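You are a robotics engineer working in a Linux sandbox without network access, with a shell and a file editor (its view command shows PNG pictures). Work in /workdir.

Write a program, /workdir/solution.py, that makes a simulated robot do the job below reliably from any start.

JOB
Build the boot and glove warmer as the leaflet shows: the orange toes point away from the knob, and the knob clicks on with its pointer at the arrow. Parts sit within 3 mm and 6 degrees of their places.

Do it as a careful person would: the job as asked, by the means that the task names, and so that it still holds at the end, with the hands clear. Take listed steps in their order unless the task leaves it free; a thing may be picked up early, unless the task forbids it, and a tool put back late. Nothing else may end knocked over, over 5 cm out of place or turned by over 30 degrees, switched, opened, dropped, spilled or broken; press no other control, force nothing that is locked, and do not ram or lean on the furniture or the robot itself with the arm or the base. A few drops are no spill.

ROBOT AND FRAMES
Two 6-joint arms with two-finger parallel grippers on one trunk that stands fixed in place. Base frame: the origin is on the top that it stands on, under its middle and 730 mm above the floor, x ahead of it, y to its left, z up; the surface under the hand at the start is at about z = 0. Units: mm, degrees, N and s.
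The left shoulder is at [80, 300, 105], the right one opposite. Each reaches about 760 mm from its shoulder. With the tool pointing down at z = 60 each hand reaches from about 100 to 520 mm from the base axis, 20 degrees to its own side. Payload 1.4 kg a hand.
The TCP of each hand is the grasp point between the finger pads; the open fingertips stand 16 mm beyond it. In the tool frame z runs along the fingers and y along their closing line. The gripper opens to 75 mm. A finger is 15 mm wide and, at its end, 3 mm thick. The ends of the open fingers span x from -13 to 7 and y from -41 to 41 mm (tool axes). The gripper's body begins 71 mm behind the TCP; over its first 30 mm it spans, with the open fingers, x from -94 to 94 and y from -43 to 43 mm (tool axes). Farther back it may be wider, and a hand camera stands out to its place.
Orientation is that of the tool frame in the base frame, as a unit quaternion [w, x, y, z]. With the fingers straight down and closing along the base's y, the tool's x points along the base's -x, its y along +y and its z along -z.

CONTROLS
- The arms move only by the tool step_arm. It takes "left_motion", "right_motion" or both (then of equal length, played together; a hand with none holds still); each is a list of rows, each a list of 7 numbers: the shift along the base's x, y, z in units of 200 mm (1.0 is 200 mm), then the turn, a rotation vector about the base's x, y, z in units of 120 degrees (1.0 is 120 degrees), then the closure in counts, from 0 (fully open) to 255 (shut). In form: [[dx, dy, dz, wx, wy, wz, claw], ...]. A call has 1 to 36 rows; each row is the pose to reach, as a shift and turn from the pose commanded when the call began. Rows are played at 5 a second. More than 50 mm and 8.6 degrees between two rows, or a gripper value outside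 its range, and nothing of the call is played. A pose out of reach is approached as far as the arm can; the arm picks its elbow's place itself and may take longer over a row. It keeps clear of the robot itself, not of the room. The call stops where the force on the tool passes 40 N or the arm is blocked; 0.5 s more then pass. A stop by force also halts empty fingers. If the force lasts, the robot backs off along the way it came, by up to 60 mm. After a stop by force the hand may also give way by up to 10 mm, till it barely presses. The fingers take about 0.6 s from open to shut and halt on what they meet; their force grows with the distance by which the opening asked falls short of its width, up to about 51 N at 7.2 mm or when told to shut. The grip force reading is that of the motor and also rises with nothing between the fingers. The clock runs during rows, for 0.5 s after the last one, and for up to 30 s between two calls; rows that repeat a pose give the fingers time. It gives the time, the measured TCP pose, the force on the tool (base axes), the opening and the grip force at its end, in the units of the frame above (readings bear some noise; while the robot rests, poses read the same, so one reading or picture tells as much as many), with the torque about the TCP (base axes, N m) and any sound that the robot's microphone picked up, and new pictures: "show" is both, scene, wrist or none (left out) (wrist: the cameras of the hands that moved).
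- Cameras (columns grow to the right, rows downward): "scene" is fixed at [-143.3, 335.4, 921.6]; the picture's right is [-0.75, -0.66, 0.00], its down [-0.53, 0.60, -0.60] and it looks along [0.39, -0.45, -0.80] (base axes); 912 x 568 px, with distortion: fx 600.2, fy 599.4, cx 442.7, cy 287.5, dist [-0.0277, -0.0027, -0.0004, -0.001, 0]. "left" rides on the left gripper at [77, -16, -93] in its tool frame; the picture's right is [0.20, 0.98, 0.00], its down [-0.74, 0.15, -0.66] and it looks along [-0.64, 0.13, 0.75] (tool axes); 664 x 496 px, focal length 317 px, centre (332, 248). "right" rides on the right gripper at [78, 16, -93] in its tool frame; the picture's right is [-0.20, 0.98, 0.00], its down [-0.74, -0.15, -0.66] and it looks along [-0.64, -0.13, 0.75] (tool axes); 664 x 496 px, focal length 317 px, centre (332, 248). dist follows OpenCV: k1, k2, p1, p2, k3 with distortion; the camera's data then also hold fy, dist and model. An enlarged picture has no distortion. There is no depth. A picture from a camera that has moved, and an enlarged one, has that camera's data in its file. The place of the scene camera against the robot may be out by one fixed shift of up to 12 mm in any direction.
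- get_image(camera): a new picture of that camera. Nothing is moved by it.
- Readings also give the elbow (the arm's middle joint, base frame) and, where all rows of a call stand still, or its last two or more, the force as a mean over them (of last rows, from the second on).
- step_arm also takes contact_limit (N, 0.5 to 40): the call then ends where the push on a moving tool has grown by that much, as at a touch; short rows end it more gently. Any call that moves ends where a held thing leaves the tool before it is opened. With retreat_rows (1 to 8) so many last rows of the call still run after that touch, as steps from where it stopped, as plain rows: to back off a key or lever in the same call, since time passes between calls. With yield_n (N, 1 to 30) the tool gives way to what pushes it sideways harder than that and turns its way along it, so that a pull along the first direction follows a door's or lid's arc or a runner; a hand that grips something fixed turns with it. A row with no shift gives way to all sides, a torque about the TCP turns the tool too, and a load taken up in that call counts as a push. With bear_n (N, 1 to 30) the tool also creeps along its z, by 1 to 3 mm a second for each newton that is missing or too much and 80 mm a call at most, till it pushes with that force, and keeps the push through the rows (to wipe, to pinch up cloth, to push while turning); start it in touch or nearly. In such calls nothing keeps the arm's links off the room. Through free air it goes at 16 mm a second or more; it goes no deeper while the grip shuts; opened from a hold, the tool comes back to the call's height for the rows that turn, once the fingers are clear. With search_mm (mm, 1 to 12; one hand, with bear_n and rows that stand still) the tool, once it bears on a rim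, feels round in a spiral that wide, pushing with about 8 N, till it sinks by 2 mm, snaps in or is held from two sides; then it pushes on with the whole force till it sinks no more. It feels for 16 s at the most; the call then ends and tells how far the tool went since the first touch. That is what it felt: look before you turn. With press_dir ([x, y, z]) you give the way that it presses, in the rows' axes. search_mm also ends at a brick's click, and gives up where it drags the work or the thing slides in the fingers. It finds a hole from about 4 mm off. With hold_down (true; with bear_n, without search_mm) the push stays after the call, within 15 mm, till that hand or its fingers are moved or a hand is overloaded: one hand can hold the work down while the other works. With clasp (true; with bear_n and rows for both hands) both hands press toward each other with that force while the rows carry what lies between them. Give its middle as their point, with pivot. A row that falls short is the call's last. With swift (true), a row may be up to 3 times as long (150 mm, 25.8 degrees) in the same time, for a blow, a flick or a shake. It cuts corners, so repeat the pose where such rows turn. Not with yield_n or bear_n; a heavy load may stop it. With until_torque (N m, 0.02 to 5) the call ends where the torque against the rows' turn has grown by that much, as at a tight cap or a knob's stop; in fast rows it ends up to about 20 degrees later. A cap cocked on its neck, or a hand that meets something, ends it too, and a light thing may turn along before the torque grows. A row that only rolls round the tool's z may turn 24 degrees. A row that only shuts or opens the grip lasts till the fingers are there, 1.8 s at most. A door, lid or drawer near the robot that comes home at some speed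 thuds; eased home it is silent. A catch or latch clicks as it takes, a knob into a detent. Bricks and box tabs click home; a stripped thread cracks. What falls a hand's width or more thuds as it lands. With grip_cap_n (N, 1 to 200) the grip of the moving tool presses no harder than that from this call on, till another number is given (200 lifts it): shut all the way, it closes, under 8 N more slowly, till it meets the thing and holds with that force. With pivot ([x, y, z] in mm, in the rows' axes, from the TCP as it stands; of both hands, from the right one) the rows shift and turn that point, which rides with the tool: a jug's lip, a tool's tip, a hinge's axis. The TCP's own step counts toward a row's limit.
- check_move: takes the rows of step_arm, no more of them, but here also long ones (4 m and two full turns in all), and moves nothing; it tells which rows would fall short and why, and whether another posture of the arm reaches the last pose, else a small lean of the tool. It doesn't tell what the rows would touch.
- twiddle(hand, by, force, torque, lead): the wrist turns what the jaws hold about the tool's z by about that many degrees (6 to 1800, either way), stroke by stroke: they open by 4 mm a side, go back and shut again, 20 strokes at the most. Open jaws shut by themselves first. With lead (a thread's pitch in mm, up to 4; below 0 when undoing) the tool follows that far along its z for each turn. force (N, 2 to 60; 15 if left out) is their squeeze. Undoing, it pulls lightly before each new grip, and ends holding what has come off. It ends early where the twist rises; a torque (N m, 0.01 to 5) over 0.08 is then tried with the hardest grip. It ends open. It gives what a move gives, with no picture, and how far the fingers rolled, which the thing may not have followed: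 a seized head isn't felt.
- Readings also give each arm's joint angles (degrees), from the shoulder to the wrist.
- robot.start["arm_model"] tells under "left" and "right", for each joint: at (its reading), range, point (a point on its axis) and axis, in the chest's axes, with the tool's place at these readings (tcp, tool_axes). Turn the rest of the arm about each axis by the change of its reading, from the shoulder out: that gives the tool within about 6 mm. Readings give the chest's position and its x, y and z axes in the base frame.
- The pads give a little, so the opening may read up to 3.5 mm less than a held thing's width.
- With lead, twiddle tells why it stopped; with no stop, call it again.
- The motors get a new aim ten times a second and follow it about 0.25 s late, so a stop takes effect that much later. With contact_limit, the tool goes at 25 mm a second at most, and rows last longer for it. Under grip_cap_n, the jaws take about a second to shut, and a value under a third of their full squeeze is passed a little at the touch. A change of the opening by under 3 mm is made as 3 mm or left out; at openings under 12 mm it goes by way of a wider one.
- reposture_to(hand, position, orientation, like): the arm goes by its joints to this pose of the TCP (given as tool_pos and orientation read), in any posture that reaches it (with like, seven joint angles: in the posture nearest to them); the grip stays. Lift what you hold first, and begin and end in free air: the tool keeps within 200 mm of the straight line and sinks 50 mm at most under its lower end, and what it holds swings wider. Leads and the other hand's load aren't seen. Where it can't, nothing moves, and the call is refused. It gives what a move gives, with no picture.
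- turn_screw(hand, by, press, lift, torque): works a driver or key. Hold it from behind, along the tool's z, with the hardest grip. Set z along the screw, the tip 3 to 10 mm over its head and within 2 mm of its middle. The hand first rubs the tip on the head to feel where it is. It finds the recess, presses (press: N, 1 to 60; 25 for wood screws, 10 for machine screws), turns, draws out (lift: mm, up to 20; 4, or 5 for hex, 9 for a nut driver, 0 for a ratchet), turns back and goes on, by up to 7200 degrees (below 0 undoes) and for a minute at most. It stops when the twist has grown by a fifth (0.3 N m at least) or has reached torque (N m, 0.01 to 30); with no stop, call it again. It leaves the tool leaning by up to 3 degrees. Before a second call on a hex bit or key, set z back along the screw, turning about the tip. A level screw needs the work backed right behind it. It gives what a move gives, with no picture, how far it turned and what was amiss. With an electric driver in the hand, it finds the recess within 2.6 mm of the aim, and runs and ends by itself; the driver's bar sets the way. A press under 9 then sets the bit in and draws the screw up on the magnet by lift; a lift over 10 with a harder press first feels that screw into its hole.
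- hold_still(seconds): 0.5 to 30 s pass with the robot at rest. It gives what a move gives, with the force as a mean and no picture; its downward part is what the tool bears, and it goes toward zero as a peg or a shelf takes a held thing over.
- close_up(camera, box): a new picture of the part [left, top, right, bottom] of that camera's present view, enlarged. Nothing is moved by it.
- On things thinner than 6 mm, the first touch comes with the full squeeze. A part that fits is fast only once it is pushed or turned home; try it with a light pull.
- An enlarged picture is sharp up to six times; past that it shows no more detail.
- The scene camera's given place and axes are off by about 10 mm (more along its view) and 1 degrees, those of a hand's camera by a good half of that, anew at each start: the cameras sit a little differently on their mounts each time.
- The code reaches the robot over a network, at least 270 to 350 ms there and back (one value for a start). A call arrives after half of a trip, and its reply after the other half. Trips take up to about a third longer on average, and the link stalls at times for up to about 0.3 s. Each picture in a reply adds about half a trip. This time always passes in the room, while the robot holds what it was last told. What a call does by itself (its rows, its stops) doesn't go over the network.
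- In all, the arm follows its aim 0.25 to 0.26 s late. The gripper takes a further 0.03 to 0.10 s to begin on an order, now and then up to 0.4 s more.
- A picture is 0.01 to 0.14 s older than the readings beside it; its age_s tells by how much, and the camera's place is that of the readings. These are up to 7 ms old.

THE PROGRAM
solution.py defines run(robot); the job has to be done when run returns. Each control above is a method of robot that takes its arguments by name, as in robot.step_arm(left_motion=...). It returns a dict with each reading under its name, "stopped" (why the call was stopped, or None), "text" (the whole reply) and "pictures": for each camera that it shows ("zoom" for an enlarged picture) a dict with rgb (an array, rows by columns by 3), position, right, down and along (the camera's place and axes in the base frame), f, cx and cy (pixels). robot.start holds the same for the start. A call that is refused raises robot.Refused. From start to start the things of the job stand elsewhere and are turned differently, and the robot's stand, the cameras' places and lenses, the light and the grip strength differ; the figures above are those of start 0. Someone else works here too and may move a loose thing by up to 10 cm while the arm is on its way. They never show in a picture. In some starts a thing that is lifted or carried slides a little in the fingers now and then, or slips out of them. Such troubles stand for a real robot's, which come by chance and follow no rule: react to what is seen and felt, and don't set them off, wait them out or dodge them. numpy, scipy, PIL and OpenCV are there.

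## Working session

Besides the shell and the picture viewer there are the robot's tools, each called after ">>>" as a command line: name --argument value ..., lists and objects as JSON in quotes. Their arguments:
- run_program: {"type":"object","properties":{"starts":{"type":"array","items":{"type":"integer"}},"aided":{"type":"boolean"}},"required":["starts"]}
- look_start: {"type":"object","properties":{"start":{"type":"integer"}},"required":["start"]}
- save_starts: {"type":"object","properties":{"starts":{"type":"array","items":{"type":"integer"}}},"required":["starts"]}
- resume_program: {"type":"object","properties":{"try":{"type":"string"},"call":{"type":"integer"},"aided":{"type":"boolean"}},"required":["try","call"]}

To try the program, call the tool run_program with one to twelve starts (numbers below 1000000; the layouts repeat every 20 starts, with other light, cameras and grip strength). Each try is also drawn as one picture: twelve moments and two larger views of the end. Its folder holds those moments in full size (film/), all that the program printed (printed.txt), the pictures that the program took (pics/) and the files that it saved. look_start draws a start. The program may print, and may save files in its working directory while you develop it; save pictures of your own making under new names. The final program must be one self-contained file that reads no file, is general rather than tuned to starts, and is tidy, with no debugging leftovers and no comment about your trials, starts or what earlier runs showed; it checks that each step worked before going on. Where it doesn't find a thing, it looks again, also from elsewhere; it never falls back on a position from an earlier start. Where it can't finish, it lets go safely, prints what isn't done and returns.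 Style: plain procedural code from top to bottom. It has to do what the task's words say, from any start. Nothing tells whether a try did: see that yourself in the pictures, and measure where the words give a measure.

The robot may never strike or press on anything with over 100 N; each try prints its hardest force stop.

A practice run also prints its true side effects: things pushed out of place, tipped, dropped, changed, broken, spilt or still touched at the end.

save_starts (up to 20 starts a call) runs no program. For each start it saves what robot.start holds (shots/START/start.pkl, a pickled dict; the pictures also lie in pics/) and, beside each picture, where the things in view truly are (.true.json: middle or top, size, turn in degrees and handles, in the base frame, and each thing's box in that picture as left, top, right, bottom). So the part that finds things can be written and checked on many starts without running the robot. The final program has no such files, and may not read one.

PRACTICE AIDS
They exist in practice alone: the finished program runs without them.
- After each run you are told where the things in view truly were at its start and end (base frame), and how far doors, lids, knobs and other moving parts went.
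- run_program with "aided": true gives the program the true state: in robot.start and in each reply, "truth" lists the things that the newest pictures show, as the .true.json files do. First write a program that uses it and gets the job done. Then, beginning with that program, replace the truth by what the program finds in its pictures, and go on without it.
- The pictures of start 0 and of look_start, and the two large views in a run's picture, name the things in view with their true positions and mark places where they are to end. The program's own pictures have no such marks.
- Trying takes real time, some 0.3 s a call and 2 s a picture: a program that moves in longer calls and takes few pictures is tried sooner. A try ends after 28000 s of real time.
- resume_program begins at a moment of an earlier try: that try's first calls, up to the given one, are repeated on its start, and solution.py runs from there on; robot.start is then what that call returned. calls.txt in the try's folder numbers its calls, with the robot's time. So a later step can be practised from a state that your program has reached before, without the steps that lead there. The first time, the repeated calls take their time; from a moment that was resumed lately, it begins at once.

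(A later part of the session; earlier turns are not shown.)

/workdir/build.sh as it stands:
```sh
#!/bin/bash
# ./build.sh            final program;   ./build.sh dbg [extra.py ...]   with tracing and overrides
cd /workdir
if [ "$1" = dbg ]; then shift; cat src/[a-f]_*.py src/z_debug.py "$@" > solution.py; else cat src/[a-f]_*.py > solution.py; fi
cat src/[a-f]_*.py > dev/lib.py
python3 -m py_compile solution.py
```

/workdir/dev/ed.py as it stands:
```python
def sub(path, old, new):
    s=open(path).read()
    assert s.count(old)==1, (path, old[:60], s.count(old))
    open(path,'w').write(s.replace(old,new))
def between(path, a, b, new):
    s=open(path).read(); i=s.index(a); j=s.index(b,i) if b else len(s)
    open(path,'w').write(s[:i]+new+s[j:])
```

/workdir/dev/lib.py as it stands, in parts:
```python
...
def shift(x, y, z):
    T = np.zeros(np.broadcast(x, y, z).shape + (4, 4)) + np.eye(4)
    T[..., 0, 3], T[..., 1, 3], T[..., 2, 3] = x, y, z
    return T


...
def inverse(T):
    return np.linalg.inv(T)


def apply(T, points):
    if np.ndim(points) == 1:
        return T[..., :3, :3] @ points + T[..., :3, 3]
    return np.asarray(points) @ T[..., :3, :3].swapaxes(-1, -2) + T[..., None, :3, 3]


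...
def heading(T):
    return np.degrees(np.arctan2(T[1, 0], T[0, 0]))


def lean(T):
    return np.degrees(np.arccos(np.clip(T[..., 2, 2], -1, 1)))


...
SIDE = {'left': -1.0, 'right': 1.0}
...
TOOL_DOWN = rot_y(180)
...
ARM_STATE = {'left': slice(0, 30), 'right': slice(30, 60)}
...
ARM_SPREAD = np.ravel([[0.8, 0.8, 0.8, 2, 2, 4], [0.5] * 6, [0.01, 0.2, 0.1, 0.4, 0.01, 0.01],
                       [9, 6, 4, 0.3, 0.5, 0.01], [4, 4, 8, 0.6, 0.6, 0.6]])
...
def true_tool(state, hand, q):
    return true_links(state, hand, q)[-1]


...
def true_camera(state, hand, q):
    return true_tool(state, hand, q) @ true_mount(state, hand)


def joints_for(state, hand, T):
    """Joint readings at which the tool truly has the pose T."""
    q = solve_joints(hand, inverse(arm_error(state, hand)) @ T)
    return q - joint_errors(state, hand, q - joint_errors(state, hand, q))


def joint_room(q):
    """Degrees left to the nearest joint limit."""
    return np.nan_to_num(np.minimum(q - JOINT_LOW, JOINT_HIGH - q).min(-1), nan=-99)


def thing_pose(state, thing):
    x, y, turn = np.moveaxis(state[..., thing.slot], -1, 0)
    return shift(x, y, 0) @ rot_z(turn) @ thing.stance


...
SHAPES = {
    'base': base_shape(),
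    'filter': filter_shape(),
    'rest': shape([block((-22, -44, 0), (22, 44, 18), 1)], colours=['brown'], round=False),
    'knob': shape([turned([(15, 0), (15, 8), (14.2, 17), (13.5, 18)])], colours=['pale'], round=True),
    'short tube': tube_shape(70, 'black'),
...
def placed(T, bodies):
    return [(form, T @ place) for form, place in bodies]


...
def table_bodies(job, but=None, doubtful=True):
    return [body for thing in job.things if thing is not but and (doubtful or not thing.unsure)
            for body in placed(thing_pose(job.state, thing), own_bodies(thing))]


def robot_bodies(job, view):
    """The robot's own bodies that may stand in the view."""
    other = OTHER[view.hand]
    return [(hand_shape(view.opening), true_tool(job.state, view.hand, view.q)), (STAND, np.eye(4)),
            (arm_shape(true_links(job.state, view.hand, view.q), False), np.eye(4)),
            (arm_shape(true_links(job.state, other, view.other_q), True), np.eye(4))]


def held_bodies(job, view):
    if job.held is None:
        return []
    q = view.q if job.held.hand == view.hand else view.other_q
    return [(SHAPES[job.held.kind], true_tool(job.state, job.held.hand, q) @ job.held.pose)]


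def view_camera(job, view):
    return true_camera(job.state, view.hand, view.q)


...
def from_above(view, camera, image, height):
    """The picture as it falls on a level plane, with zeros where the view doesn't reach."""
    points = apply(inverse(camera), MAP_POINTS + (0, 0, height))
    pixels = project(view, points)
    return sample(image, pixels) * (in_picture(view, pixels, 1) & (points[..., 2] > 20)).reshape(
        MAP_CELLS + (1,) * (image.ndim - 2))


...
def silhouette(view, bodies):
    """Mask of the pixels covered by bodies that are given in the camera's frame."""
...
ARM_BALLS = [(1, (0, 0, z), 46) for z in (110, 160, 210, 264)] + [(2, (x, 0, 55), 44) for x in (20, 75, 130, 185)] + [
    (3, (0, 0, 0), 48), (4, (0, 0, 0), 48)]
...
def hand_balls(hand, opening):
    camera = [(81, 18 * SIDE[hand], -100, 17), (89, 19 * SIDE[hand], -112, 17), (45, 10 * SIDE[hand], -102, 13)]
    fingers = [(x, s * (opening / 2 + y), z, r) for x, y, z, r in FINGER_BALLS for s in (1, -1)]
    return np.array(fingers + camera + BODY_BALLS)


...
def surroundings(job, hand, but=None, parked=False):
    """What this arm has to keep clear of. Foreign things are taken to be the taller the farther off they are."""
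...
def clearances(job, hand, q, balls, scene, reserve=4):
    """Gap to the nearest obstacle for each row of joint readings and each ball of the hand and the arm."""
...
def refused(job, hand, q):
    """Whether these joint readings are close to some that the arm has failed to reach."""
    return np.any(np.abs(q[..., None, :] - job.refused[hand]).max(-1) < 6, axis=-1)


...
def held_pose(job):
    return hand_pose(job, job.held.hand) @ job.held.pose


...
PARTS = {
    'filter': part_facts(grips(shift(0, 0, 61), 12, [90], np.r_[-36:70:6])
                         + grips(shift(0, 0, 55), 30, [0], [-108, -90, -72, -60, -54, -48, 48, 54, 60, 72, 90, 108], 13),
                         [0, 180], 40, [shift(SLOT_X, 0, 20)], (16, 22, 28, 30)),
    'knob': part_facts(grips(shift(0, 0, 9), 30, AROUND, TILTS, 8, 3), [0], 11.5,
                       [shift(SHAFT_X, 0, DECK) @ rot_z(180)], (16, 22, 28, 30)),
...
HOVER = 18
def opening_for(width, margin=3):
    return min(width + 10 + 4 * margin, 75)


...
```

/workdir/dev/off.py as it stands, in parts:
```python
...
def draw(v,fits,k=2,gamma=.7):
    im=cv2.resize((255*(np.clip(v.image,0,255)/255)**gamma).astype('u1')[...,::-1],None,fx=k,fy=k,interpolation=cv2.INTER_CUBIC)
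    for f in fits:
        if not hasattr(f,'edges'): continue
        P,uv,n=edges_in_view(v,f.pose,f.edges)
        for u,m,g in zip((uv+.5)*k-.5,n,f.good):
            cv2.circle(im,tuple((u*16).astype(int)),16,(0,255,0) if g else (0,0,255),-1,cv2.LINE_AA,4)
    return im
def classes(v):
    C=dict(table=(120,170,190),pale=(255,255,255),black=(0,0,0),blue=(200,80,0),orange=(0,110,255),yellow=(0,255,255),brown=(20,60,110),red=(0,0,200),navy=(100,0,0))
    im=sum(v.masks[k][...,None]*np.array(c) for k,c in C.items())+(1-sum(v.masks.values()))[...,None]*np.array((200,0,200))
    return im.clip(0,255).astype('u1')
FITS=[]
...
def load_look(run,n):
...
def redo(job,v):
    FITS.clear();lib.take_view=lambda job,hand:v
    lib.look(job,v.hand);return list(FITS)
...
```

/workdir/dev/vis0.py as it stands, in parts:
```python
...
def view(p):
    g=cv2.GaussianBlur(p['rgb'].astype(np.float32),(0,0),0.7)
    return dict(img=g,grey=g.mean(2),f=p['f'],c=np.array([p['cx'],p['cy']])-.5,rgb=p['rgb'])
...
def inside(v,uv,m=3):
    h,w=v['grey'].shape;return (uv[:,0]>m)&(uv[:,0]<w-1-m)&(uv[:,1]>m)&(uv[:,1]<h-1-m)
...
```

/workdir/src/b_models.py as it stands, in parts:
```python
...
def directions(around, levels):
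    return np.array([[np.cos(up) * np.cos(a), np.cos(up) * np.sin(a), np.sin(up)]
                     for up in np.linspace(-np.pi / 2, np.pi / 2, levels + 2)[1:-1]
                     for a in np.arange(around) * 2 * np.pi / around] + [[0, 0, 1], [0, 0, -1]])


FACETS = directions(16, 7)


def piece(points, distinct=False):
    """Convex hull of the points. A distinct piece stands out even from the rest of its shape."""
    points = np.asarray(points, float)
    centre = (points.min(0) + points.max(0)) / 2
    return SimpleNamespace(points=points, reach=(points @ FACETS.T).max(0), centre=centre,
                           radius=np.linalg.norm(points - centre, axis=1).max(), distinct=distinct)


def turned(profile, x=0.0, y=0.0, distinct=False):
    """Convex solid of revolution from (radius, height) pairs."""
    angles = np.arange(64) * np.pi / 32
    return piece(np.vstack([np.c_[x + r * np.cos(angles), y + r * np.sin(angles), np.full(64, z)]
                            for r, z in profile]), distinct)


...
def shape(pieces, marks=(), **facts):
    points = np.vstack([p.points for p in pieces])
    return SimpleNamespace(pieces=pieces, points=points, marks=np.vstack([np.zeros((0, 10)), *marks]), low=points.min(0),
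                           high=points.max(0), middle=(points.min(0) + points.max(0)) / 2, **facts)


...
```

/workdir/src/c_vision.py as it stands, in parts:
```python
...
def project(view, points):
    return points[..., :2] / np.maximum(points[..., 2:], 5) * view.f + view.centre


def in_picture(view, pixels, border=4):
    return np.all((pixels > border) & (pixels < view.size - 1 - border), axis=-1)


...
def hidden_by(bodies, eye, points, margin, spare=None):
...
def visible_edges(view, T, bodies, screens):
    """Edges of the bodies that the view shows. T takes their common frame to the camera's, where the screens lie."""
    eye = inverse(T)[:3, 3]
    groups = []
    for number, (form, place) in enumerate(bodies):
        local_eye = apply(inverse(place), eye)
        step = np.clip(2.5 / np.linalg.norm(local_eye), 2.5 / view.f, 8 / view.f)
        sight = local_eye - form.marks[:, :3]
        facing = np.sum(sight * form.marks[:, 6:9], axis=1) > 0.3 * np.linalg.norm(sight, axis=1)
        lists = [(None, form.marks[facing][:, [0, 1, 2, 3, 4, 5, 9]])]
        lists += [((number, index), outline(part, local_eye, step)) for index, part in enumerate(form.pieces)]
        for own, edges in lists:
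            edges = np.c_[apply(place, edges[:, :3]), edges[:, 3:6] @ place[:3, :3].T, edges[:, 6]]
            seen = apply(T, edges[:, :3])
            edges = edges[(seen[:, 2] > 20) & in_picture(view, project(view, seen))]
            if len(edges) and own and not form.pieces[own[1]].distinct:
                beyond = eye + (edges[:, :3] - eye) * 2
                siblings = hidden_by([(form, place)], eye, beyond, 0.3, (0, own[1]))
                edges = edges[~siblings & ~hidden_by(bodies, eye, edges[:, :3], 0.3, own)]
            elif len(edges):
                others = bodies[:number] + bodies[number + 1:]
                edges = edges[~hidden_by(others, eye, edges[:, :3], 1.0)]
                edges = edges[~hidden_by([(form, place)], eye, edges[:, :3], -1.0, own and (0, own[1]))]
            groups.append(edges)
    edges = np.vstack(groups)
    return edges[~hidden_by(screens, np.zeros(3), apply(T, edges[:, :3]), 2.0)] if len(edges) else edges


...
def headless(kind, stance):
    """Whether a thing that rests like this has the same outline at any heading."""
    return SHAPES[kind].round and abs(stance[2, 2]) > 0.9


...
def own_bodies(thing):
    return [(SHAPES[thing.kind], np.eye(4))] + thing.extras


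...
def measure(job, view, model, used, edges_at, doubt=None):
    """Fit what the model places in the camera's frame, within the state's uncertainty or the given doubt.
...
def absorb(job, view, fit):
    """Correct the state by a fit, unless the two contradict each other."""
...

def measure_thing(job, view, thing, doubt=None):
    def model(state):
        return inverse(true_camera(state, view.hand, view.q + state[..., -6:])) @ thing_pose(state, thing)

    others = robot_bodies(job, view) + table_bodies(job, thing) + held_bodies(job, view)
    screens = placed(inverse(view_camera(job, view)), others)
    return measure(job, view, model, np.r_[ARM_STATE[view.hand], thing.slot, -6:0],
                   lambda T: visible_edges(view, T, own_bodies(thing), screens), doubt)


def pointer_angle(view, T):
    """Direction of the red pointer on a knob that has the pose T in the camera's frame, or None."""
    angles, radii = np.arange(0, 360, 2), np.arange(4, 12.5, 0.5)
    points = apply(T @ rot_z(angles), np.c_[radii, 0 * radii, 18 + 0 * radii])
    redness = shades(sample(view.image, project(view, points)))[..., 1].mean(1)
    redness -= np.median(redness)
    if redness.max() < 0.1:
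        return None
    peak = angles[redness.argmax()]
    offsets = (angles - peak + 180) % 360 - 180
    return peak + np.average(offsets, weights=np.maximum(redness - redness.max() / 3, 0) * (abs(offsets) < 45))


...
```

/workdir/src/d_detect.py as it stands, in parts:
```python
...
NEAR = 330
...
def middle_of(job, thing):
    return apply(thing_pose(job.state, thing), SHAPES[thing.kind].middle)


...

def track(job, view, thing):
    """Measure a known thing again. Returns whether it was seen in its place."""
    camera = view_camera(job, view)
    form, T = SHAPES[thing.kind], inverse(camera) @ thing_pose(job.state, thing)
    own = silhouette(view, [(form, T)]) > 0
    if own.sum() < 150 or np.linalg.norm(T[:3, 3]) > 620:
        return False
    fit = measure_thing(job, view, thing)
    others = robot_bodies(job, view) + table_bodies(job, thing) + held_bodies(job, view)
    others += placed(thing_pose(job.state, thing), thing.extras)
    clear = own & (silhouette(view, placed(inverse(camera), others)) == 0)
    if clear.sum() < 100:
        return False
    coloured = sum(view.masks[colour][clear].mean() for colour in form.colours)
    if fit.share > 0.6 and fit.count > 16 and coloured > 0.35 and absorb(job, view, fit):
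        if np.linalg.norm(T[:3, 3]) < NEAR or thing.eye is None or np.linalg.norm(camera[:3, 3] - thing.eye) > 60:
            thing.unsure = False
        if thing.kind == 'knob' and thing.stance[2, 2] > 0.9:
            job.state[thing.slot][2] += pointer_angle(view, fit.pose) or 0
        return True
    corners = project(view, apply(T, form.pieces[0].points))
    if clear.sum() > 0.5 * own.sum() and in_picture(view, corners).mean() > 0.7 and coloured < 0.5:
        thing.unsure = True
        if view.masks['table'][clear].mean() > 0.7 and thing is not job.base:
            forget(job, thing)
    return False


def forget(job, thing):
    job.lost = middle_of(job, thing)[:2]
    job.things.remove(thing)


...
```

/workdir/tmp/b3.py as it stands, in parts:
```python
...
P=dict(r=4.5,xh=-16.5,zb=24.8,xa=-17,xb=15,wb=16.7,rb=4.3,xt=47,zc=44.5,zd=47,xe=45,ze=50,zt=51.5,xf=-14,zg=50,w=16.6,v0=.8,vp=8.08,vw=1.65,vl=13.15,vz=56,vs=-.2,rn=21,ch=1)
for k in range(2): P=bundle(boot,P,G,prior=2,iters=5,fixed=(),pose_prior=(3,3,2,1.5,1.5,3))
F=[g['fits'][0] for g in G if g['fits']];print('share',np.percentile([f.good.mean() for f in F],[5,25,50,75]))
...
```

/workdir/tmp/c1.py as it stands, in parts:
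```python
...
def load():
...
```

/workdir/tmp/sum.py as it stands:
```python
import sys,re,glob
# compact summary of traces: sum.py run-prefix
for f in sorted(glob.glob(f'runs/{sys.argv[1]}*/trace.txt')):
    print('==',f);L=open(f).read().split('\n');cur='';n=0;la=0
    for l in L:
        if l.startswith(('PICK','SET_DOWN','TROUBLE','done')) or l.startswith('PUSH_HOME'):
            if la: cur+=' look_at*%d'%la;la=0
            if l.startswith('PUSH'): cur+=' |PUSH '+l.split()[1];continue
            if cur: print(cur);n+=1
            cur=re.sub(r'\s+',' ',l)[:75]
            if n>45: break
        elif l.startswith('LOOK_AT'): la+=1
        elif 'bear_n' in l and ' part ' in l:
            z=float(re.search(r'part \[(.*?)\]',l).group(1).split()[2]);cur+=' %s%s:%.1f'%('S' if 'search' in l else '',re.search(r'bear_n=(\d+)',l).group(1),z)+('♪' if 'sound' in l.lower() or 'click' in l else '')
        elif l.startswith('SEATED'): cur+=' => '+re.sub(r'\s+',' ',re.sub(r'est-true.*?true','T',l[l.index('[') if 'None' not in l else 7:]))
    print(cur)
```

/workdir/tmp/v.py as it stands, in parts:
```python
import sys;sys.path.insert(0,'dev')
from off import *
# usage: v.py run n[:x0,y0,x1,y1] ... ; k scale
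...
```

View /workdir/tmp/b.png

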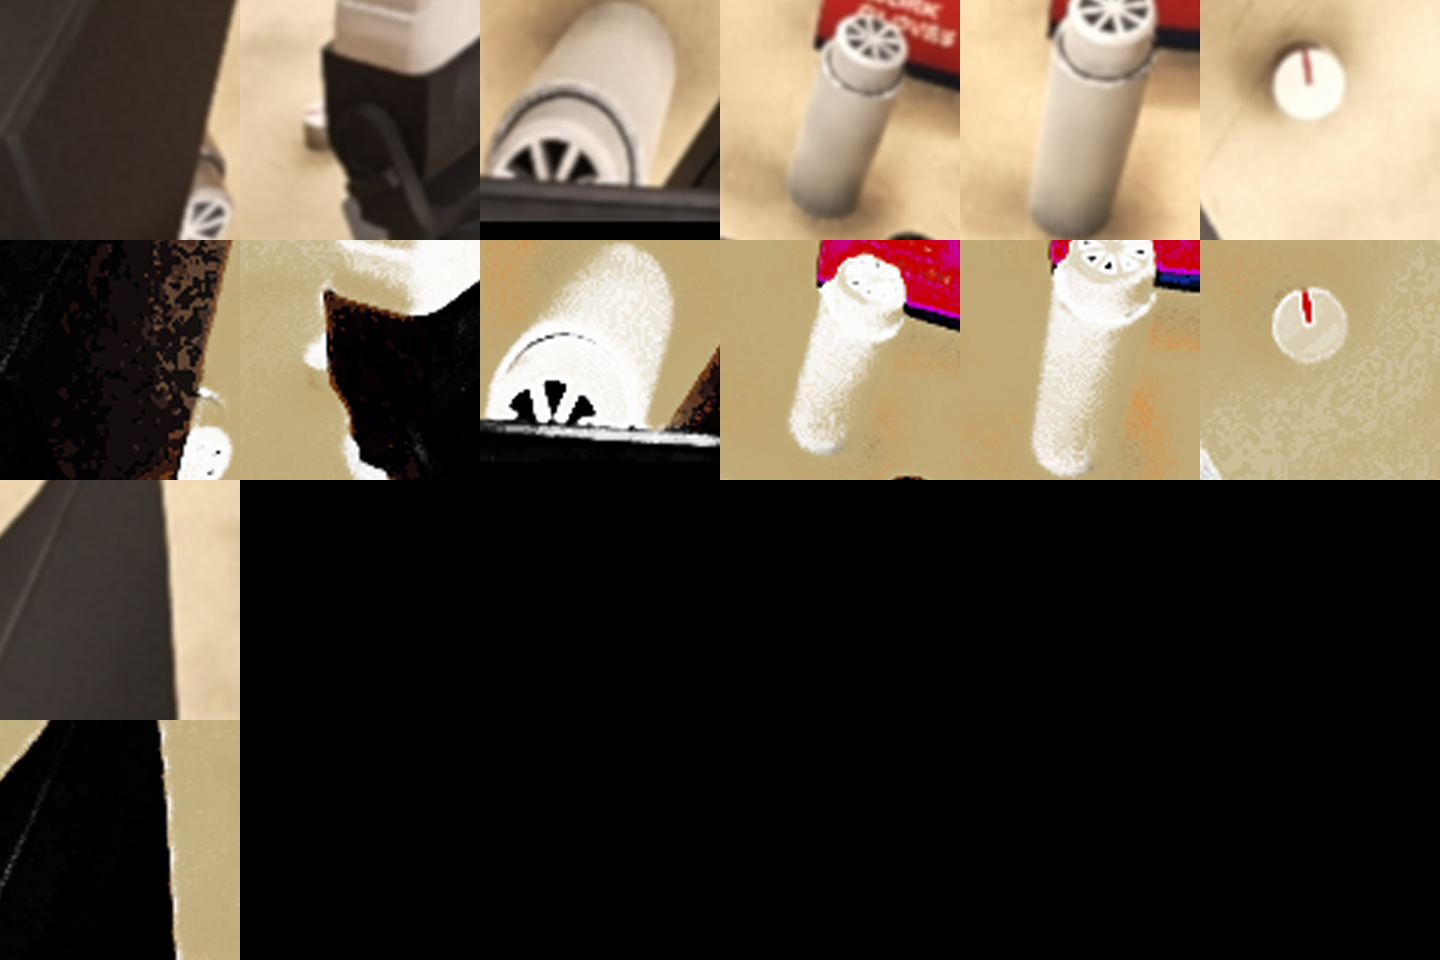

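```bash
cd /workdir && cat > tmp/k6.py <<'EOF'
import sys;sys.path.insert(0,'dev')
from off import *
def why(job,thing,margin=0,top=4):
    kind=thing.kind;part=PARTS[kind];place=thing_pose(job.state,thing);print(kind,place[:3,3],heading(place).round(),thing.stance[2])
    for hand in SIDE:
        scene=surroundings(job,hand,thing,parked=True)
        tools=(place@part.turns[:,None]@part.holds).reshape(-1,4,4);W=np.tile(part.widths,len(part.turns))
        ok=(abs(tools[:,2,1])<.14)&(tools[:,2,2]<-.3);tools=tools[ok];W=W[ok];R=[]
        for w in set(W):
            t=tools[W==w];stops=shift(0,0,[[0],[part.depth+HOVER]])@t;q=joints_for(job.state,hand,stops);room=joint_room(q).min(0);f=room>-8
            if not f.any(): continue
            balls=hand_balls(hand,opening_for(w,margin));qq=q[:,f].reshape(-1,6)
            g=clearances(job,hand,qq,balls,scene,0).reshape(2,f.sum(),-1).min(0)
            empty=SimpleNamespace(bodies=[],fields=[],other_q=scene.other_q);g2=clearances(job,hand,qq,balls,empty,0).reshape(2,f.sum(),-1).min(0)
            allb=np.vstack([balls,[(l,-1,-1,-1) for l,_,_ in ARM_BALLS]])
            for i in range(f.sum()): R.append((min(g[i].min()+3,room[f][i]),'w%d'%w,'room %.1f gap %.1f self %.1f'%(room[f][i],g[i].min(),g2[i].min()),allb[g[i].argmin()],q[0][f][i],'tilt %.0f'%lean(t[f][i]@TOOL_DOWN),'refused' if refused(job,hand,q[:,f][:,i]).any() else ''))
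        for r in sorted(R,key=lambda r:-r[0])[:top]: print('  ',hand,*r[1:])
if __name__=='__main__':
    for run,n,kind in (('013_start57',25,'knob'),('013_start58',15,'filter')):
        job,v=load_look(run,n);redo(job,v)
        for t in job.things:
            if t.kind==kind: why(job,t)
EOF
OMP_NUM_THREADS=1 python3 tmp/k6.py; python3 tmp/sum.py 013_start57 | head -8 | cut -c1-200; grep -n "LOOK_AT" runs/013_start57/trace.txt runs/013_start58/trace.txt
```

```text
knob [ 16.5 -92.5  18. ] -180.0 [-0.  0. -1. 18.]
   left w30 room 12.9 gap 3.6 self 3.6 [  3. -22.  11.   6.] [86.1 40.2 75.7 69.2 77.9 60.1] tilt 12 
   left w30 room 18.9 gap 3.6 self 3.6 [  3. -22.  11.   6.] [84.8 35.2 84.  63.2 76.6 74.1] tilt 12 
   left w30 room 24.9 gap 3.6 self 3.6 [  3. -22.  11.   6.] [84.2 30.1 92.3 57.1 75.9 88.8] tilt 12 
   left w30 room 13.7 gap 3.6 self 3.6 [  3. -22.  11.   6.] [ 84.3  25.1 100.1  51.1  76.1 104.3] tilt 12 
   right w30 room 18.4 gap 3.6 self 3.6 [  3. -22.  11.   6.] [125.1  -8.9 139.6  46.8 100.9 -87.3] tilt 12 
   right w30 room 13.7 gap 3.6 self 3.6 [  3. -22.  11.   6.] [ 124.8  -15.   144.3   45.   100.7 -102.9] tilt 12 
   right w30 room 14.9 gap 3.6 self 3.6 [ 3. 22. 11.  6.] [ 81.4 -12.8 143.1  45.5  76.8  93.5] tilt 12 
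   right w30 room 7.6 gap 3.6 self 3.6 [ 3. 22. 11.  6.] [ 83.1 -19.1 147.5  44.   77.7 110.4] tilt 12 
filter [ 277.5 -275.     5. ] 0.0 [0. 0. 1. 5.]
   left w12 room 38.5 gap -9.6 self 50.4 [  3. -13.  11.   6.] [ 65.2  47.6  57.1  27.9  69.2 -16. ] tilt 48 
   left w12 room 56.1 gap -17.8 self 42.2 [  81.  -18. -100.   17.] [ 64.6  43.   69.3  14.6  67.1 -14.5] tilt 54 
   left w12 room 63.1 gap -32.1 self 27.9 [  89.  -19. -112.   17.] [ 63.9  40.1  78.9   1.9  65.1 -12.7] tilt 60 
   left w12 room 61.3 gap -40.8 self 13.2 [  81.  -18. -100.   17.] [ 63.3  38.5  86.7 -10.4  63.4 -10.6] tilt 66 
   right w12 room -6.0 gap -8.9 self 42.2 [ 3. 13. 11.  6.] [ -22.7    3.   124.8   78.6   40.1 -124. ] tilt 54 
   right w12 room -0.1 gap -9.6 self 50.4 [ 3. 13. 11.  6.] [ -19.2   -1.4  125.7   74.4   43.8 -116.2] tilt 48 
   right w12 room 11.3 gap -10.1 self 49.9 [ 3. 13. 11.  6.] [ 25.5  -4.4 125.4  63.   99.2 -63.1] tilt 12 
   right w12 room 12.7 gap -10.1 self 49.9 [  3. -13.  11.   6.] [-15.1  -8.3 128.6  61.5  76.9  75.6] tilt 12 
== runs/013_start57/trace.txt
PICK c28 filter left at [202.4 296.4 283.8] tilt 0 |PUSH c39 8:57.5 S12:50.8 16:44.1 22:23.3 28:16.4 1:17.6 => [ 0.5 -0. -2.2 -0.6 1.1 -0. ] 1.00/36 T [251.0, 100.0, 51.0] yaw -90.0 tilt 2
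PICK c56 knob left at [ 75.9 -55.4 456.8] tilt 6 look_at*1
TROUBLE c66 no hand can take a knob
TROUBLE c66 no hand can take a knob
TROUBLE c66 no hand can take a knob
PICK c66 knob right at [ 14.5 -95.2 0. ] tilt 144 TIGHT STANCE [-0. 0. -1. 
TROUBLE c66 the right arm has no clear way
runs/013_start57/trace.txt:107:LOOK_AT c60 [ 78. -57.  25.] missing {'knob': 1}
runs/013_start57/trace.txt:145:LOOK_AT c74 [ 17.  -92.6   9. ] missing {'knob': 1}
runs/013_start58/trace.txt:29:LOOK_AT c28 [  55.2 -106.    36. ] missing {'filter': 1}
runs/013_start58/trace.txt:35:LOOK_AT c32 [ 435.7 -315.9   36. ] missing {'filter': 1}
runs/013_start58/trace.txt:41:LOOK_AT c36 [ 393. -303.   25.] missing {'filter': 1}
```

```bash
cd /workdir && sed -n 85,150p runs/013_start57/trace.txt | grep "LOOK\|PICK" | cut -c1-190; grep "LOOK" runs/013_start58/trace.txt | cut -c1-190; cat tmp/k4a.txt
```

```text
 LOOK 19 0.3s seen ['ba', 'sh', 'lo', 'bo', 'kn'] shares 0.00/0 0.00/0 0.00/0 0.92/301 0.00/0 0.98/43 0.97/92 play [ 0.12 -0.12 -0.09  0.18 -0.03 -0.04] unsure []
 LOOK 20 0.3s seen ['ba', 'sh', 'lo', 'bo', 'kn'] shares 0.84/319 0.00/0 1.00/24 0.82/107 0.90/36 0.00/0 0.89/34 play [ 0.06  0.03  0.02  0.05 -0.07 -0.03] unsure []
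CHOOSE_PICK c56 knob
PICK c56 knob left at [ 75.9 -55.4 456.8] tilt 6
 LOOK 21 0.7s seen ['ba', 'lo'] shares 0.85/62 0.00/0 0.00/0 0.00/0 0.97/39 0.00/0 0.00/0 play [-0.12 -0.12 -0.08  0.07  0.28 -0.05] unsure []
LOOK_AT c60 [ 78. -57.  25.] missing {'knob': 1}
 LOOK 22 1.9s seen ['ba', 'gl', 'bo', 'sh', 'sh', 'lo', 'bo', 'sh', 'lo'] shares 0.87/620 0.89/31 0.87/122 0.95/39 0.00/0 1.00/34 0.91/31 play [-0.05 -0.07 -0.04  0.2   0.03  0.02] unsure []
CHOOSE_PICK c66 knob
CHOOSE_PICK c66 knob
CHOOSE_PICK c66 knob
CHOOSE_PICK c66 knob
PICK c66 knob right at [ 14.5 -95.2   0. ] tilt 144 TIGHT STANCE [-0.  0. -1. 18.] w30
CHOOSE_PICK c66 knob
PICK c66 knob right at [ 14.5 -95.2   0. ] tilt 144 TIGHT STANCE [-0.  0. -1. 18.] w30
CHOOSE_PICK c66 knob
PICK c66 knob right at [ 14.5 -95.2   0. ] tilt 144 TIGHT STANCE [-0.  0. -1. 18.] w30
 LOOK 23 0.2s seen ['bo', 'kn'] shares 1.00/20 0.74/28 play [ 0.15 -0.01 -0.01  0.01 -0.16 -0.04] unsure []
 LOOK 24 0.1s seen [] shares 0.57/21 play [0. 0. 0. 0. 0. 0.] unsure []
LOOK_AT c74 [ 17.  -92.6   9. ] missing {'knob': 1}
LOOK_AT c28 [  55.2 -106.    36. ] missing {'filter': 1}
 LOOK 13 1.4s seen ['ba', 'bo', 'gl', 'bo', 'kn'] shares 0.89/612 0.90/91 0.84/46 0.85/125 1.00/13 0.87/123 0.00/0 play [ 0.01 -0.04  0.04  0.06  0.19 -0.19] unsure ['filter', 'filter']
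LOOK_AT c32 [ 435.7 -315.9   36. ] missing {'filter': 1}
 LOOK 14 1.4s seen ['ba', 'bo', 'kn'] shares 1.00/37 0.65/118 0.45/65 0.00/0 0.89/31 0.00/0 0.00/0 play [-0.04 -0.02 -0.01 -0.06  0.09  0.11] unsure ['filter']
LOOK_AT c36 [ 393. -303.   25.] missing {'filter': 1}
 LOOK 15 0.9s seen ['ba', 'bo', 'sh'] shares 1.00/31 0.00/0 0.81/69 1.00/42 0.00/0 0.72/42 0.76/32 play [-0.04  0.01  0.   -0.03  0.03  0.2 ] unsure []
```

```bash
cd /workdir && OMP_NUM_THREADS=1 python3 tmp/v.py 013_start57 1.1 21 22 && cp tmp/b.png tmp/b1.png && OMP_NUM_THREADS=1 python3 tmp/v.py 013_start58 1.1 13 15 && python3 -c "
import cv2,numpy as np
cv2.imwrite('tmp/b.png',np.vstack([cv2.imread('tmp/b1.png'),cv2.imread('tmp/b.png')]))"
```

```text
(no output)
```

View /workdir/tmp/b.png

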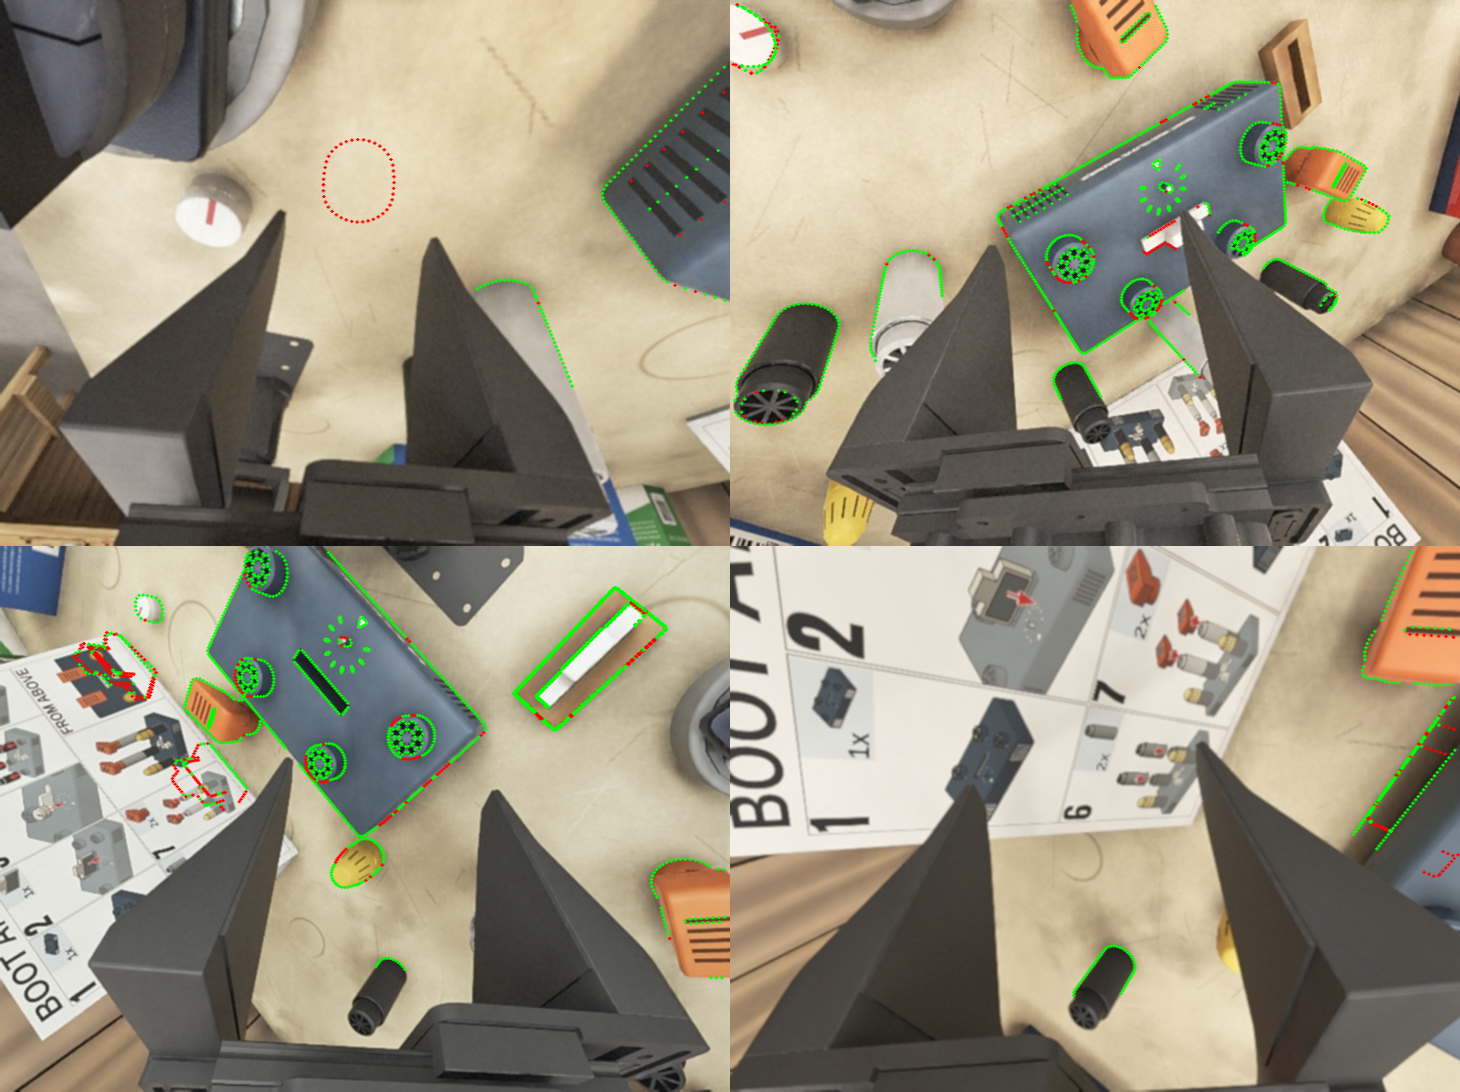

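```bash
cd /workdir && pkill -f k4.py; cat tmp/k4a.txt; python3 - <<'EOF'
import sys;sys.path.insert(0,'dev')
from ed import *
sub('src/c_vision.py',"edges[:, :3], -1.0, own and","edges[:, :3], -2.5, own and")
EOF
./build.sh dbg; sed -i 's/^P=dict.*/P=dict(r=4.4,xh=-16.5,zb=26.3,xa=-16.6,xb=20,wb=16.6,rb=4.5,xt=47.7,zc=42.7,zd=45,xe=46.2,ze=48.3,zt=51.6,xf=-13.8,zg=50,w=16.7,v0=1.46,vp=8.12,vw=1.68,vl=13.2,vz=55.4,vs=-.4,rn=21,ch=.6)/; s/for k in range(2): P=bundle/for k in range(1): P=bundle/' tmp/b3.py; OMP_NUM_THREADS=1 timeout 560 python3 tmp/b3.py
```

```text
013_start54 err 5.1 chi 12.0  unsure 1
013_start55 err 31.7 chi 13.0  unsure 0
013_start56 err 21.2 chi 21.0 FALSE[filter [544.  -53.1 356.3]] unsure 1
013_start57 err 4.2 chi 14.0  unsure 0
013_start58 err 0.0 chi 0.0 FALSE[filter [ 427.2 -319.6  182. ]] unsure 1
013_start59 err 9.1 chi 28.0  unsure 1
013_start67 err 3.5 chi 51.0  unsure 2
013_start68 err 0.0 chi 0.0 MISS[knob [  86. -462.]] unsure 1
011_start44 err 7.8 chi 20.0  unsure 3
011_start45 err 5.9 chi 8.0  unsure 2
011_start46 err 9.0 chi 11.0  unsure 0
011_start47 err 0.0 chi 0.0  unsure 1
011_start48 err 32.8 chi 49.0  unsure 3
011_start49 err 9.6 chi 20.0  unsure 2
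err [ 2.9  8.8 32.8] chi [ 7.2 18.8 50.6]
186
106
median |res| mm 0.068 n 25316
r=4.38(0.03), xh=-16.40(0.04), zb=26.61(0.04), xa=-16.79(0.04), xb=20.44(0.18), wb=16.69(0.05), rb=4.50(0.05), xt=47.82(0.05), zc=42.80(0.06), zd=44.79(0.13), xe=46.24(0.05), ze=48.31(0.05), zt=51.58(0.04), xf=-13.74(0.06), zg=50.05(0.05), w=16.79(0.02), v0=1.46(0.03), vp=8.10(0.01), vw=1.67(0.00), vl=13.19(0.01), vz=55.44(0.04), vs=-0.42(0.00), rn=21.16(0.01), ch=0.55(0.04)
share [0.8 0.9 1.  1. ]
```

```bash
cd /workdir && cat > tmp/k7.py <<'EOF'
import re,glob,collections
C=collections.defaultdict(lambda:[0,0,[]])
for f in sorted(glob.glob('runs/01[13]*/trace.txt')):
    kind=None
    for l in open(f):
        if l.startswith('PUSH_HOME'): kind=' '.join(l.split('[')[0].split()[2:]);k=0
        elif l.startswith(('PICK','SET_DOWN','SEATED')): kind=None
        elif kind and l.startswith(' LOOK'):
            k+=1
            if k<=2:
                c=C[kind,k];c[0]+=1;s="'ba'" in l;c[1]+=s
                if not s: c[2].append(f[9:16]+':'+l.split()[1]+' '+' '.join(l.split('shares')[1].split()[:3]))
for k,v in C.items(): print(k,v[0],v[1],v[2][:6])
EOF
python3 tmp/k7.py; grep -A22 "PUSH_HOME.*boot" runs/013_start55/trace.txt | grep "LOOK\|held\|bear" | cut -c1-200 | head -24
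```

```text
('filter', 1) 14 14 []
('filter', 2) 14 14 []
('knob', 1) 13 11 ['start54:27 1.00/24 0.16/76 0.35/23', 'start54:31 1.00/24 0.17/84 0.48/30']
('knob', 2) 13 11 ['start54:28 1.00/24 0.21/99 0.50/30', 'start54:32 1.00/24 0.20/94 0.49/30']
('short tube', 1) 44 44 []
('short tube', 2) 44 44 []
('glove nozzle', 1) 22 22 []
('glove nozzle', 2) 22 22 []
('long tube', 1) 22 18 ['start44:94 0.91/78 play [0.', 'start48:96 0.97/108 0.88/133 play', 'start49:91 0.95/82 0.88/23 play', 'start67:94 0.97/113 play [0.']
('long tube', 2) 22 20 ['start44:95 0.98/84 0.00/0 play', 'start49:92 0.97/84 0.72/65 0.89/16']
('boot nozzle', 1) 20 1 ['start44:109 0.89/63 play [0.', 'start44:124 0.80/53 play [0.', 'start45:100 0.92/69 play [0.', 'start45:121 0.83/54 play [0.', 'start46:104 1.00/62 play [0.', 'start46:121 0.94/58 play [0.']
('boot nozzle', 2) 20 1 ['start44:110 0.86/61 play [0.', 'start44:125 0.80/53 play [0.', 'start45:101 0.92/69 play [0.', 'start45:122 0.88/57 play [0.', 'start46:105 0.94/58 play [0.', 'start46:122 0.95/58 play [0.']
 LOOK 101 0.1s seen [] shares 0.91/63 play [0. 0. 0. 0. 0. 0.] unsure []
   held slip [ 0.2  0.1 -0.   0.1  2.1 -0.2] in base [ 38.8  54.7 265.9] axis [0.1 0.3] head -0.7 est-true [-2.1 -2.5 -0.2] true [308.0, 255.0, 294.0] yaw -91.0 tilt 2
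 LOOK 102 0.2s seen [] shares 0.97/67 play [0. 0. 0. 0. 0. 0.] unsure []
   held slip [ 0.2  0.1  0.   0.   2.1 -0.2] in base [ 42.   54.3 254.7] axis [0.  0.2] head 0.1 est-true [-1.9 -2.9  0.7] true [311.0, 255.0, 282.0] yaw -90.0 tilt 2
  c358 t680.3 l n9 [294.3 252.8 267.7] part [ 43.2  54.7 231.6] F [-0.9 -0.5  5.5] w 41.1 bear_n=8  
  c359 t682.7 l n8 [295.9 252.4 266.5] part [ 46.1  54.  230.4] F [-2.3  0.3  9.7] w 41.1 bear_n=10  
  c360 t685.5 l n10 [297.6 252.  267.4] part [ 47.4  53.8 231.4] F [-1.9  0.5  5.8] w 41.1 bear_n=1  
 LOOK 103 0.1s seen [] shares 0.89/47 play [0. 0. 0. 0. 0. 0.] unsure []
   held slip [ 0.4 -0.1 -1.  -0.   2.9  0.2] in base [ 46.1  53.9 232. ] axis [-3.   0.4] head -0.5 est-true [-3.3 -2.3 -0.4] true [315.0, 254.0, 261.0] yaw -91.0 tilt 4
 LOOK 109 0.1s seen [] shares 0.91/62 play [0. 0. 0. 0. 0. 0.] unsure []
   held slip [ 0.3 -0.  -3.8 -0.1  0.1  0.1] in base [ 42.  -53.3 267.3] axis [-0.1 -0.1] head 0.1 est-true [-1.9 -2.7  1.2] true [310.0, 147.0, 294.0] yaw -91.0 tilt 0
 LOOK 110 0.1s seen [] shares 0.94/64 play [0. 0. 0. 0. 0. 0.] unsure []
   held slip [ 0.3 -0.  -3.9 -0.1 -0.2  0. ] in base [ 41.2 -55.2 255.9] axis [-0.2  0.2] head -0.0 est-true [-1.8 -3.4  1.9] true [309.0, 146.0, 282.0] yaw -91.0 tilt 1
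  c387 t728.8 l n9 [298.7 143.2 265.3] part [ 45.5 -55.4 231.9] F [-0.5 -1.7  6.7] w 41.1 bear_n=8  
  c388 t731.2 l n8 [298.9 143.5 265. ] part [ 46.7 -55.9 231.6] F [-3.   1.   9.3] w 41.1 bear_n=10  
  c389 t733.6 l n8 [305.5 142.7 261.9] part [ 55.  -56.9 228.5] F [-3.8  1.2 13.2] w 41.1 bear_n=16  
  c390 t736.5 l n10 [306.4 141.9 263.5] part [ 55.2 -57.1 230.1] F [-1.1  1.5  5.4] w 41.1 bear_n=1  
 LOOK 111 0.1s seen [] shares 0.81/35 play [0. 0. 0. 0. 0. 0.] unsure []
   held slip [-1.3 -0.  -5.4  0.   1.5  0.2] in base [ 54.  -57.  232.3] axis [-3.7  2.1] head 0.1 est-true [-1.7 -4.4  2.1] true [320.0, 146.0, 259.0] yaw -91.0 tilt 2
```

```bash
cd /workdir && cat > tmp/k8.py <<'EOF'
import sys;sys.path.insert(0,'dev')
from off import *
import glob,os
for r in sorted(glob.glob('runs/01[013]*')):
    run=os.path.basename(r);fs=sorted(glob.glob(r+'/look*'))
    if len(fs)<14: continue
    out=[]
    for f in fs[12::max(1,len(fs)//10)]:
        job,v=load_look(run,int(f[-7:-4]));C=view_camera(job,v)
        im=v.image*(silhouette(v,placed(inverse(C),robot_bodies(job,v)+table_bodies(job)+held_bodies(job,v)))==0)[...,None]
        a=from_above(v,C,im,0)[cv2.erode(job.bare.astype('u1'),np.ones((9,9)))>0];a=a[a.min(1)>30]
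        if len(a)>200: out.append(np.percentile(a[:,2],99))
    D=pickle.load(open(fs[-1],'rb'));print(run[4:],*D['tables'].values(),'blue99',np.max(out).round(),np.median(out).round())
EOF
OMP_NUM_THREADS=1 python3 tmp/k8.py
```

```text
start40 [203.9 185.2 150.5] [177.9 162.  123.7] blue99 213.0 195.0
start41 [211.  191.3 144.4] [171.  150.  108.2] blue99 208.0 169.0
start42 [187.2 164.8 118.9] [202.1 179.  134.4] blue99 203.0 185.0
start43 [179.3 163.7 125.7] [157.6 145.1 110. ] blue99 196.0 165.0
start44 [165.6 157.2 128.2] [155.  158.7 137.1] blue99 208.0 193.0
start45 [193.6 182.8 146.1] [186.5 183.9 153.1] blue99 226.0 209.0
start46 [184.6 160.  123.5] [181.1 159.8 123.9] blue99 223.0 192.0
start48 [169.9 150.3 116.9] [185.2 168.7 134.5] blue99 213.0 178.0
start49 [202.9 196.5 168.8] [198.1 179.6 150.1] blue99 237.0 199.0
start50 [213.2 191.6 153.5] [189.1 181.4 153.9] blue99 254.0 229.0
start51 [171.6 148.1 112.4] [162.  140.3 102.4] blue99 203.0 166.0
start52 [183.3 168.8 132.1] [183.4 170.3 134.7] blue99 206.0 187.0
start54 [188.5 174.6 140.9] [182.6 169.1 134.8] blue99 201.0 165.0
start55 [217.2 189.8 138.5] [188.1 167.7 128.7] blue99 230.0 182.0
start56 [194.9 171.8 131.1] [185.5 172.1 136.8] blue99 208.0 183.0
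start57 [216.5 200.5 163. ] [205.2 186.4 148.3] blue99 224.0 208.0
start58 [189.9 176.  141. ] [195.7 174.9 134.4] blue99 217.0 209.0
start59 [206.1 183.4 148.5] [230.6 205.2 166.4] blue99 250.0 199.0
start67 [176.2 164.1 132.2] [191.8 188.1 158. ] blue99 255.0 188.0
start68 [222.6 195.  156.2] [239.4 212.5 170.1] blue99 218.0 203.0
```

```bash
cd /workdir && cat > tmp/k9.py <<'EOF'
import sys;sys.path.insert(0,'dev')
from off import *
job,v=load_look('013_start58',13)
print([(t.kind,t.unsure,job.state[t.slot]) for t in job.things if t.kind=='filter'])
_t=lib.track
def tr(job,view,thing):
    FITS.clear();r=_t(job,view,thing)
    if thing.kind=='filter':
        own=silhouette(view,[(SHAPES['filter'],inverse(view_camera(job,view))@thing_pose(job.state,thing))])>0
        print(r,[(round(f.share,2),f.count) for f in FITS],thing.unsure,{k:round(float(m[own].mean()),2) for k,m in view.masks.items()} if own.any() else '')
        if own.any() and not hasattr(lib,'x'): lib.x=1;cv2.imwrite('tmp/b.png',np.hstack([draw(view,FITS,1),classes(view)]))
    return r
lib.track=tr
redo(job,v)
print([(t.kind,t.unsure,job.state[t.slot]) for t in job.things if t.kind=='filter'])
EOF
OMP_NUM_THREADS=1 python3 tmp/k9.py
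```

```text
[('filter', np.True_, array([  55.2, -106. ,  274.3])), ('filter', np.True_, array([ 437. , -316.1,  362.5]))]
False [(np.float64(0.87), np.int64(124))] True {'table': 0.09, 'pale': 0.9, 'black': 0.0, 'blue': 0.0, 'orange': 0.0, 'yellow': 0.0, 'brown': 0.01, 'red': 0.0, 'navy': 0.0}
False [(np.float64(0.42), np.int64(45))] True {'table': 0.07, 'pale': 0.89, 'black': 0.01, 'blue': 0.02, 'orange': 0.0, 'yellow': 0.0, 'brown': 0.0, 'red': 0.0, 'navy': 0.0}
[('filter', np.True_, array([  55. , -105.7,  274.6])), ('filter', np.True_, array([ 435.5, -316. ,  362.5]))]
```

```bash
cd /workdir && python3 - <<'EOF'
import sys;sys.path.insert(0,'dev')
from ed import *
between('src/b_models.py','def piece(','def turned','''def piece(points, distinct=False):
    """Convex hull of the points, with a few samples inside. A distinct piece stands out even from its own shape."""
    points = np.asarray(points, float)
    centre = (points.min(0) + points.max(0)) / 2
    samples = MIXTURES @ points[np.argmax(points @ FACETS[::3].T, axis=0)]
    return SimpleNamespace(points=points, reach=(points @ FACETS.T).max(0), centre=centre, samples=samples,
                           radius=np.linalg.norm(points - centre, axis=1).max(), distinct=distinct)


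''')
sub('src/b_models.py','FACETS = directions(16, 7)\n','FACETS = directions(16, 7)\nMIXTURES = np.random.default_rng(0).dirichlet(np.full(len(FACETS[::3]), 0.06), 40)\n')

between('src/c_vision.py','def measure_thing(','def pointer_angle','''def screens_of(job, view, thing):
    """All that may hide a thing, in the camera's frame."""
    others = robot_bodies(job, view) + table_bodies(job, thing) + held_bodies(job, view)
    return placed(inverse(view_camera(job, view)), others)


def measure_thing(job, view, thing, doubt=None):
    """Fit a thing on the table. Small things tell less about the camera's pose than their edges suggest."""
    def model(state):
        return inverse(true_camera(state, view.hand, view.q + state[..., -6:])) @ thing_pose(state, thing)

    screens = screens_of(job, view, thing)
    fit = measure(job, view, model, np.r_[ARM_STATE[view.hand], thing.slot, -6:0],
                  lambda T: visible_edges(view, T, own_bodies(thing), screens), doubt)
    if fit.count and thing.kind != 'base':
        fit.information, fit.pull = 0.3 * fit.information, 0.3 * fit.pull
    return fit


''')
between('src/d_detect.py','def track(','def forget','''def appearance(job, view, thing):
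    """How much of a thing should be in sight, and how far the view shows its colours there, or the table's."""
    bodies = placed(inverse(view_camera(job, view)) @ thing_pose(job.state, thing), own_bodies(thing))
    points = np.vstack([apply(T, part.samples) for form, T in bodies for part in form.pieces])
    clear = points[(points[:, 2] > 20) & (np.linalg.norm(points, axis=1) < 640) & in_picture(view, project(view, points))]
    clear = clear[~hidden_by(screens_of(job, view, thing), np.zeros(3), clear, 1.0)]
    if len(clear) < 8:
        return 0, 0, 0
    columns, rows = np.round(project(view, clear)).astype(int).T
    own = sum(view.masks[colour][rows, columns].mean() for colour in {c for form, _ in bodies for c in form.colours})
    return len(clear) / len(points), own, view.masks['table'][rows, columns].mean()


def loosened(job, hand, thing):
    """The state's covariance if this thing may have been nudged or, for the base, the arm's calibration be astray."""
    doubts = np.zeros(len(job.state))
    doubts[thing.slot] = 5, 5, 0 if headless(thing.kind, thing.stance) else 3
    if thing is job.base:
        doubts[ARM_STATE[hand]][:24] = 0.6 * ARM_SPREAD[:24]
    return job.spread + np.diag(doubts ** 2)


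def track(job, view, thing):
    """Measure a known thing again. Returns whether it was seen in its place."""
    in_sight, coloured, bare = appearance(job, view, thing)
    if not in_sight:
        return False
    eye, spread = view_camera(job, view)[:3, 3], job.spread
    near = np.linalg.norm(middle_of(job, thing) - eye) < NEAR
    for least_share, least_count in [(0.6, 16), (0.8, 30)][:1 + near]:
        fit = measure_thing(job, view, thing)
        convincing = fit.share > least_share and fit.count > least_count and coloured > 0.35
        if (convincing or fit.share > 0.85 and fit.count > 35) and absorb(job, view, fit):
            if near or thing.eye is None or np.linalg.norm(eye - thing.eye) > 60:
                thing.unsure = False
            if thing.kind == 'knob' and thing.stance[2, 2] > 0.9:
                job.state[thing.slot][2] += pointer_angle(view, fit.pose) or 0
            return True
        job.spread = loosened(job, view.hand, thing)
    job.spread = spread
    if in_sight > 0.5 and coloured < 0.5:
        thing.unsure = True
        if bare > 0.7 and thing is not job.base:
            forget(job, thing)
    return False


''')
EOF
./build.sh dbg; cat > tmp/k10.py <<'EOF'
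import sys;sys.path.insert(0,'dev')
from off import *
from ba import sheet
F=[]
for r,n in (('013_start54',27),('013_start58',13),('013_start55',101),('013_start55',102),('013_start55',110),('011_start44',94)):
    job,v=load_look(r,n);P0=None
    if job.held: P0=inverse(thing_pose(job.state,job.base))@true_tool(job.state,v.hand,v.q)@job.held.pose
    f=redo(job,v);print(r,n,[t.kind[:2] for t in v.seen],' '.join('%.2f/%d'%(x.share,x.count) for x in f),'' if P0 is None else (P0[:3,3],(inverse(thing_pose(job.state,job.base))@held_pose(job))[:3,3]))
    F.append(draw(v,[x for x in f if x.share>.5],1.1))
cv2.imwrite('tmp/b.png',np.vstack([np.hstack(F[i:i+2]) for i in (0,2,4)]))
EOF
OMP_NUM_THREADS=1 python3 tmp/k10.py
```

```text
013_start54 27 ['ba', 'gl'] 1.00/24 0.16/76 0.93/464 0.75/50 (array([-48.5,  -0.5,  86.5]), array([-49.7,  -4.3, 113.5]))
013_start58 13 ['ba', 'bo', 'gl', 'bo', 'fi', 'kn'] 0.89/612 0.99/96 0.82/45 0.99/144 1.00/13 0.87/124 0.38/41 0.95/20 
013_start55 101 ['ba'] 0.96/67 0.93/116 (array([ 39.2,  54.8, 265.8]), array([ 38.5,  54.2, 265.5]))
013_start55 102 ['ba'] 0.94/67 0.87/89 (array([ 42. ,  54.3, 254.7]), array([ 41.8,  54.2, 254.5]))
013_start55 110 ['ba'] 0.97/67 0.85/147 (array([ 41.1, -55.1, 255.9]), array([ 40.1, -54.9, 254.2]))
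011_start44 94 ['ba'] 0.91/78 0.88/87 (array([ 42.3,  54. , 167.1]), array([ 43.4,  54.2, 168. ]))
```

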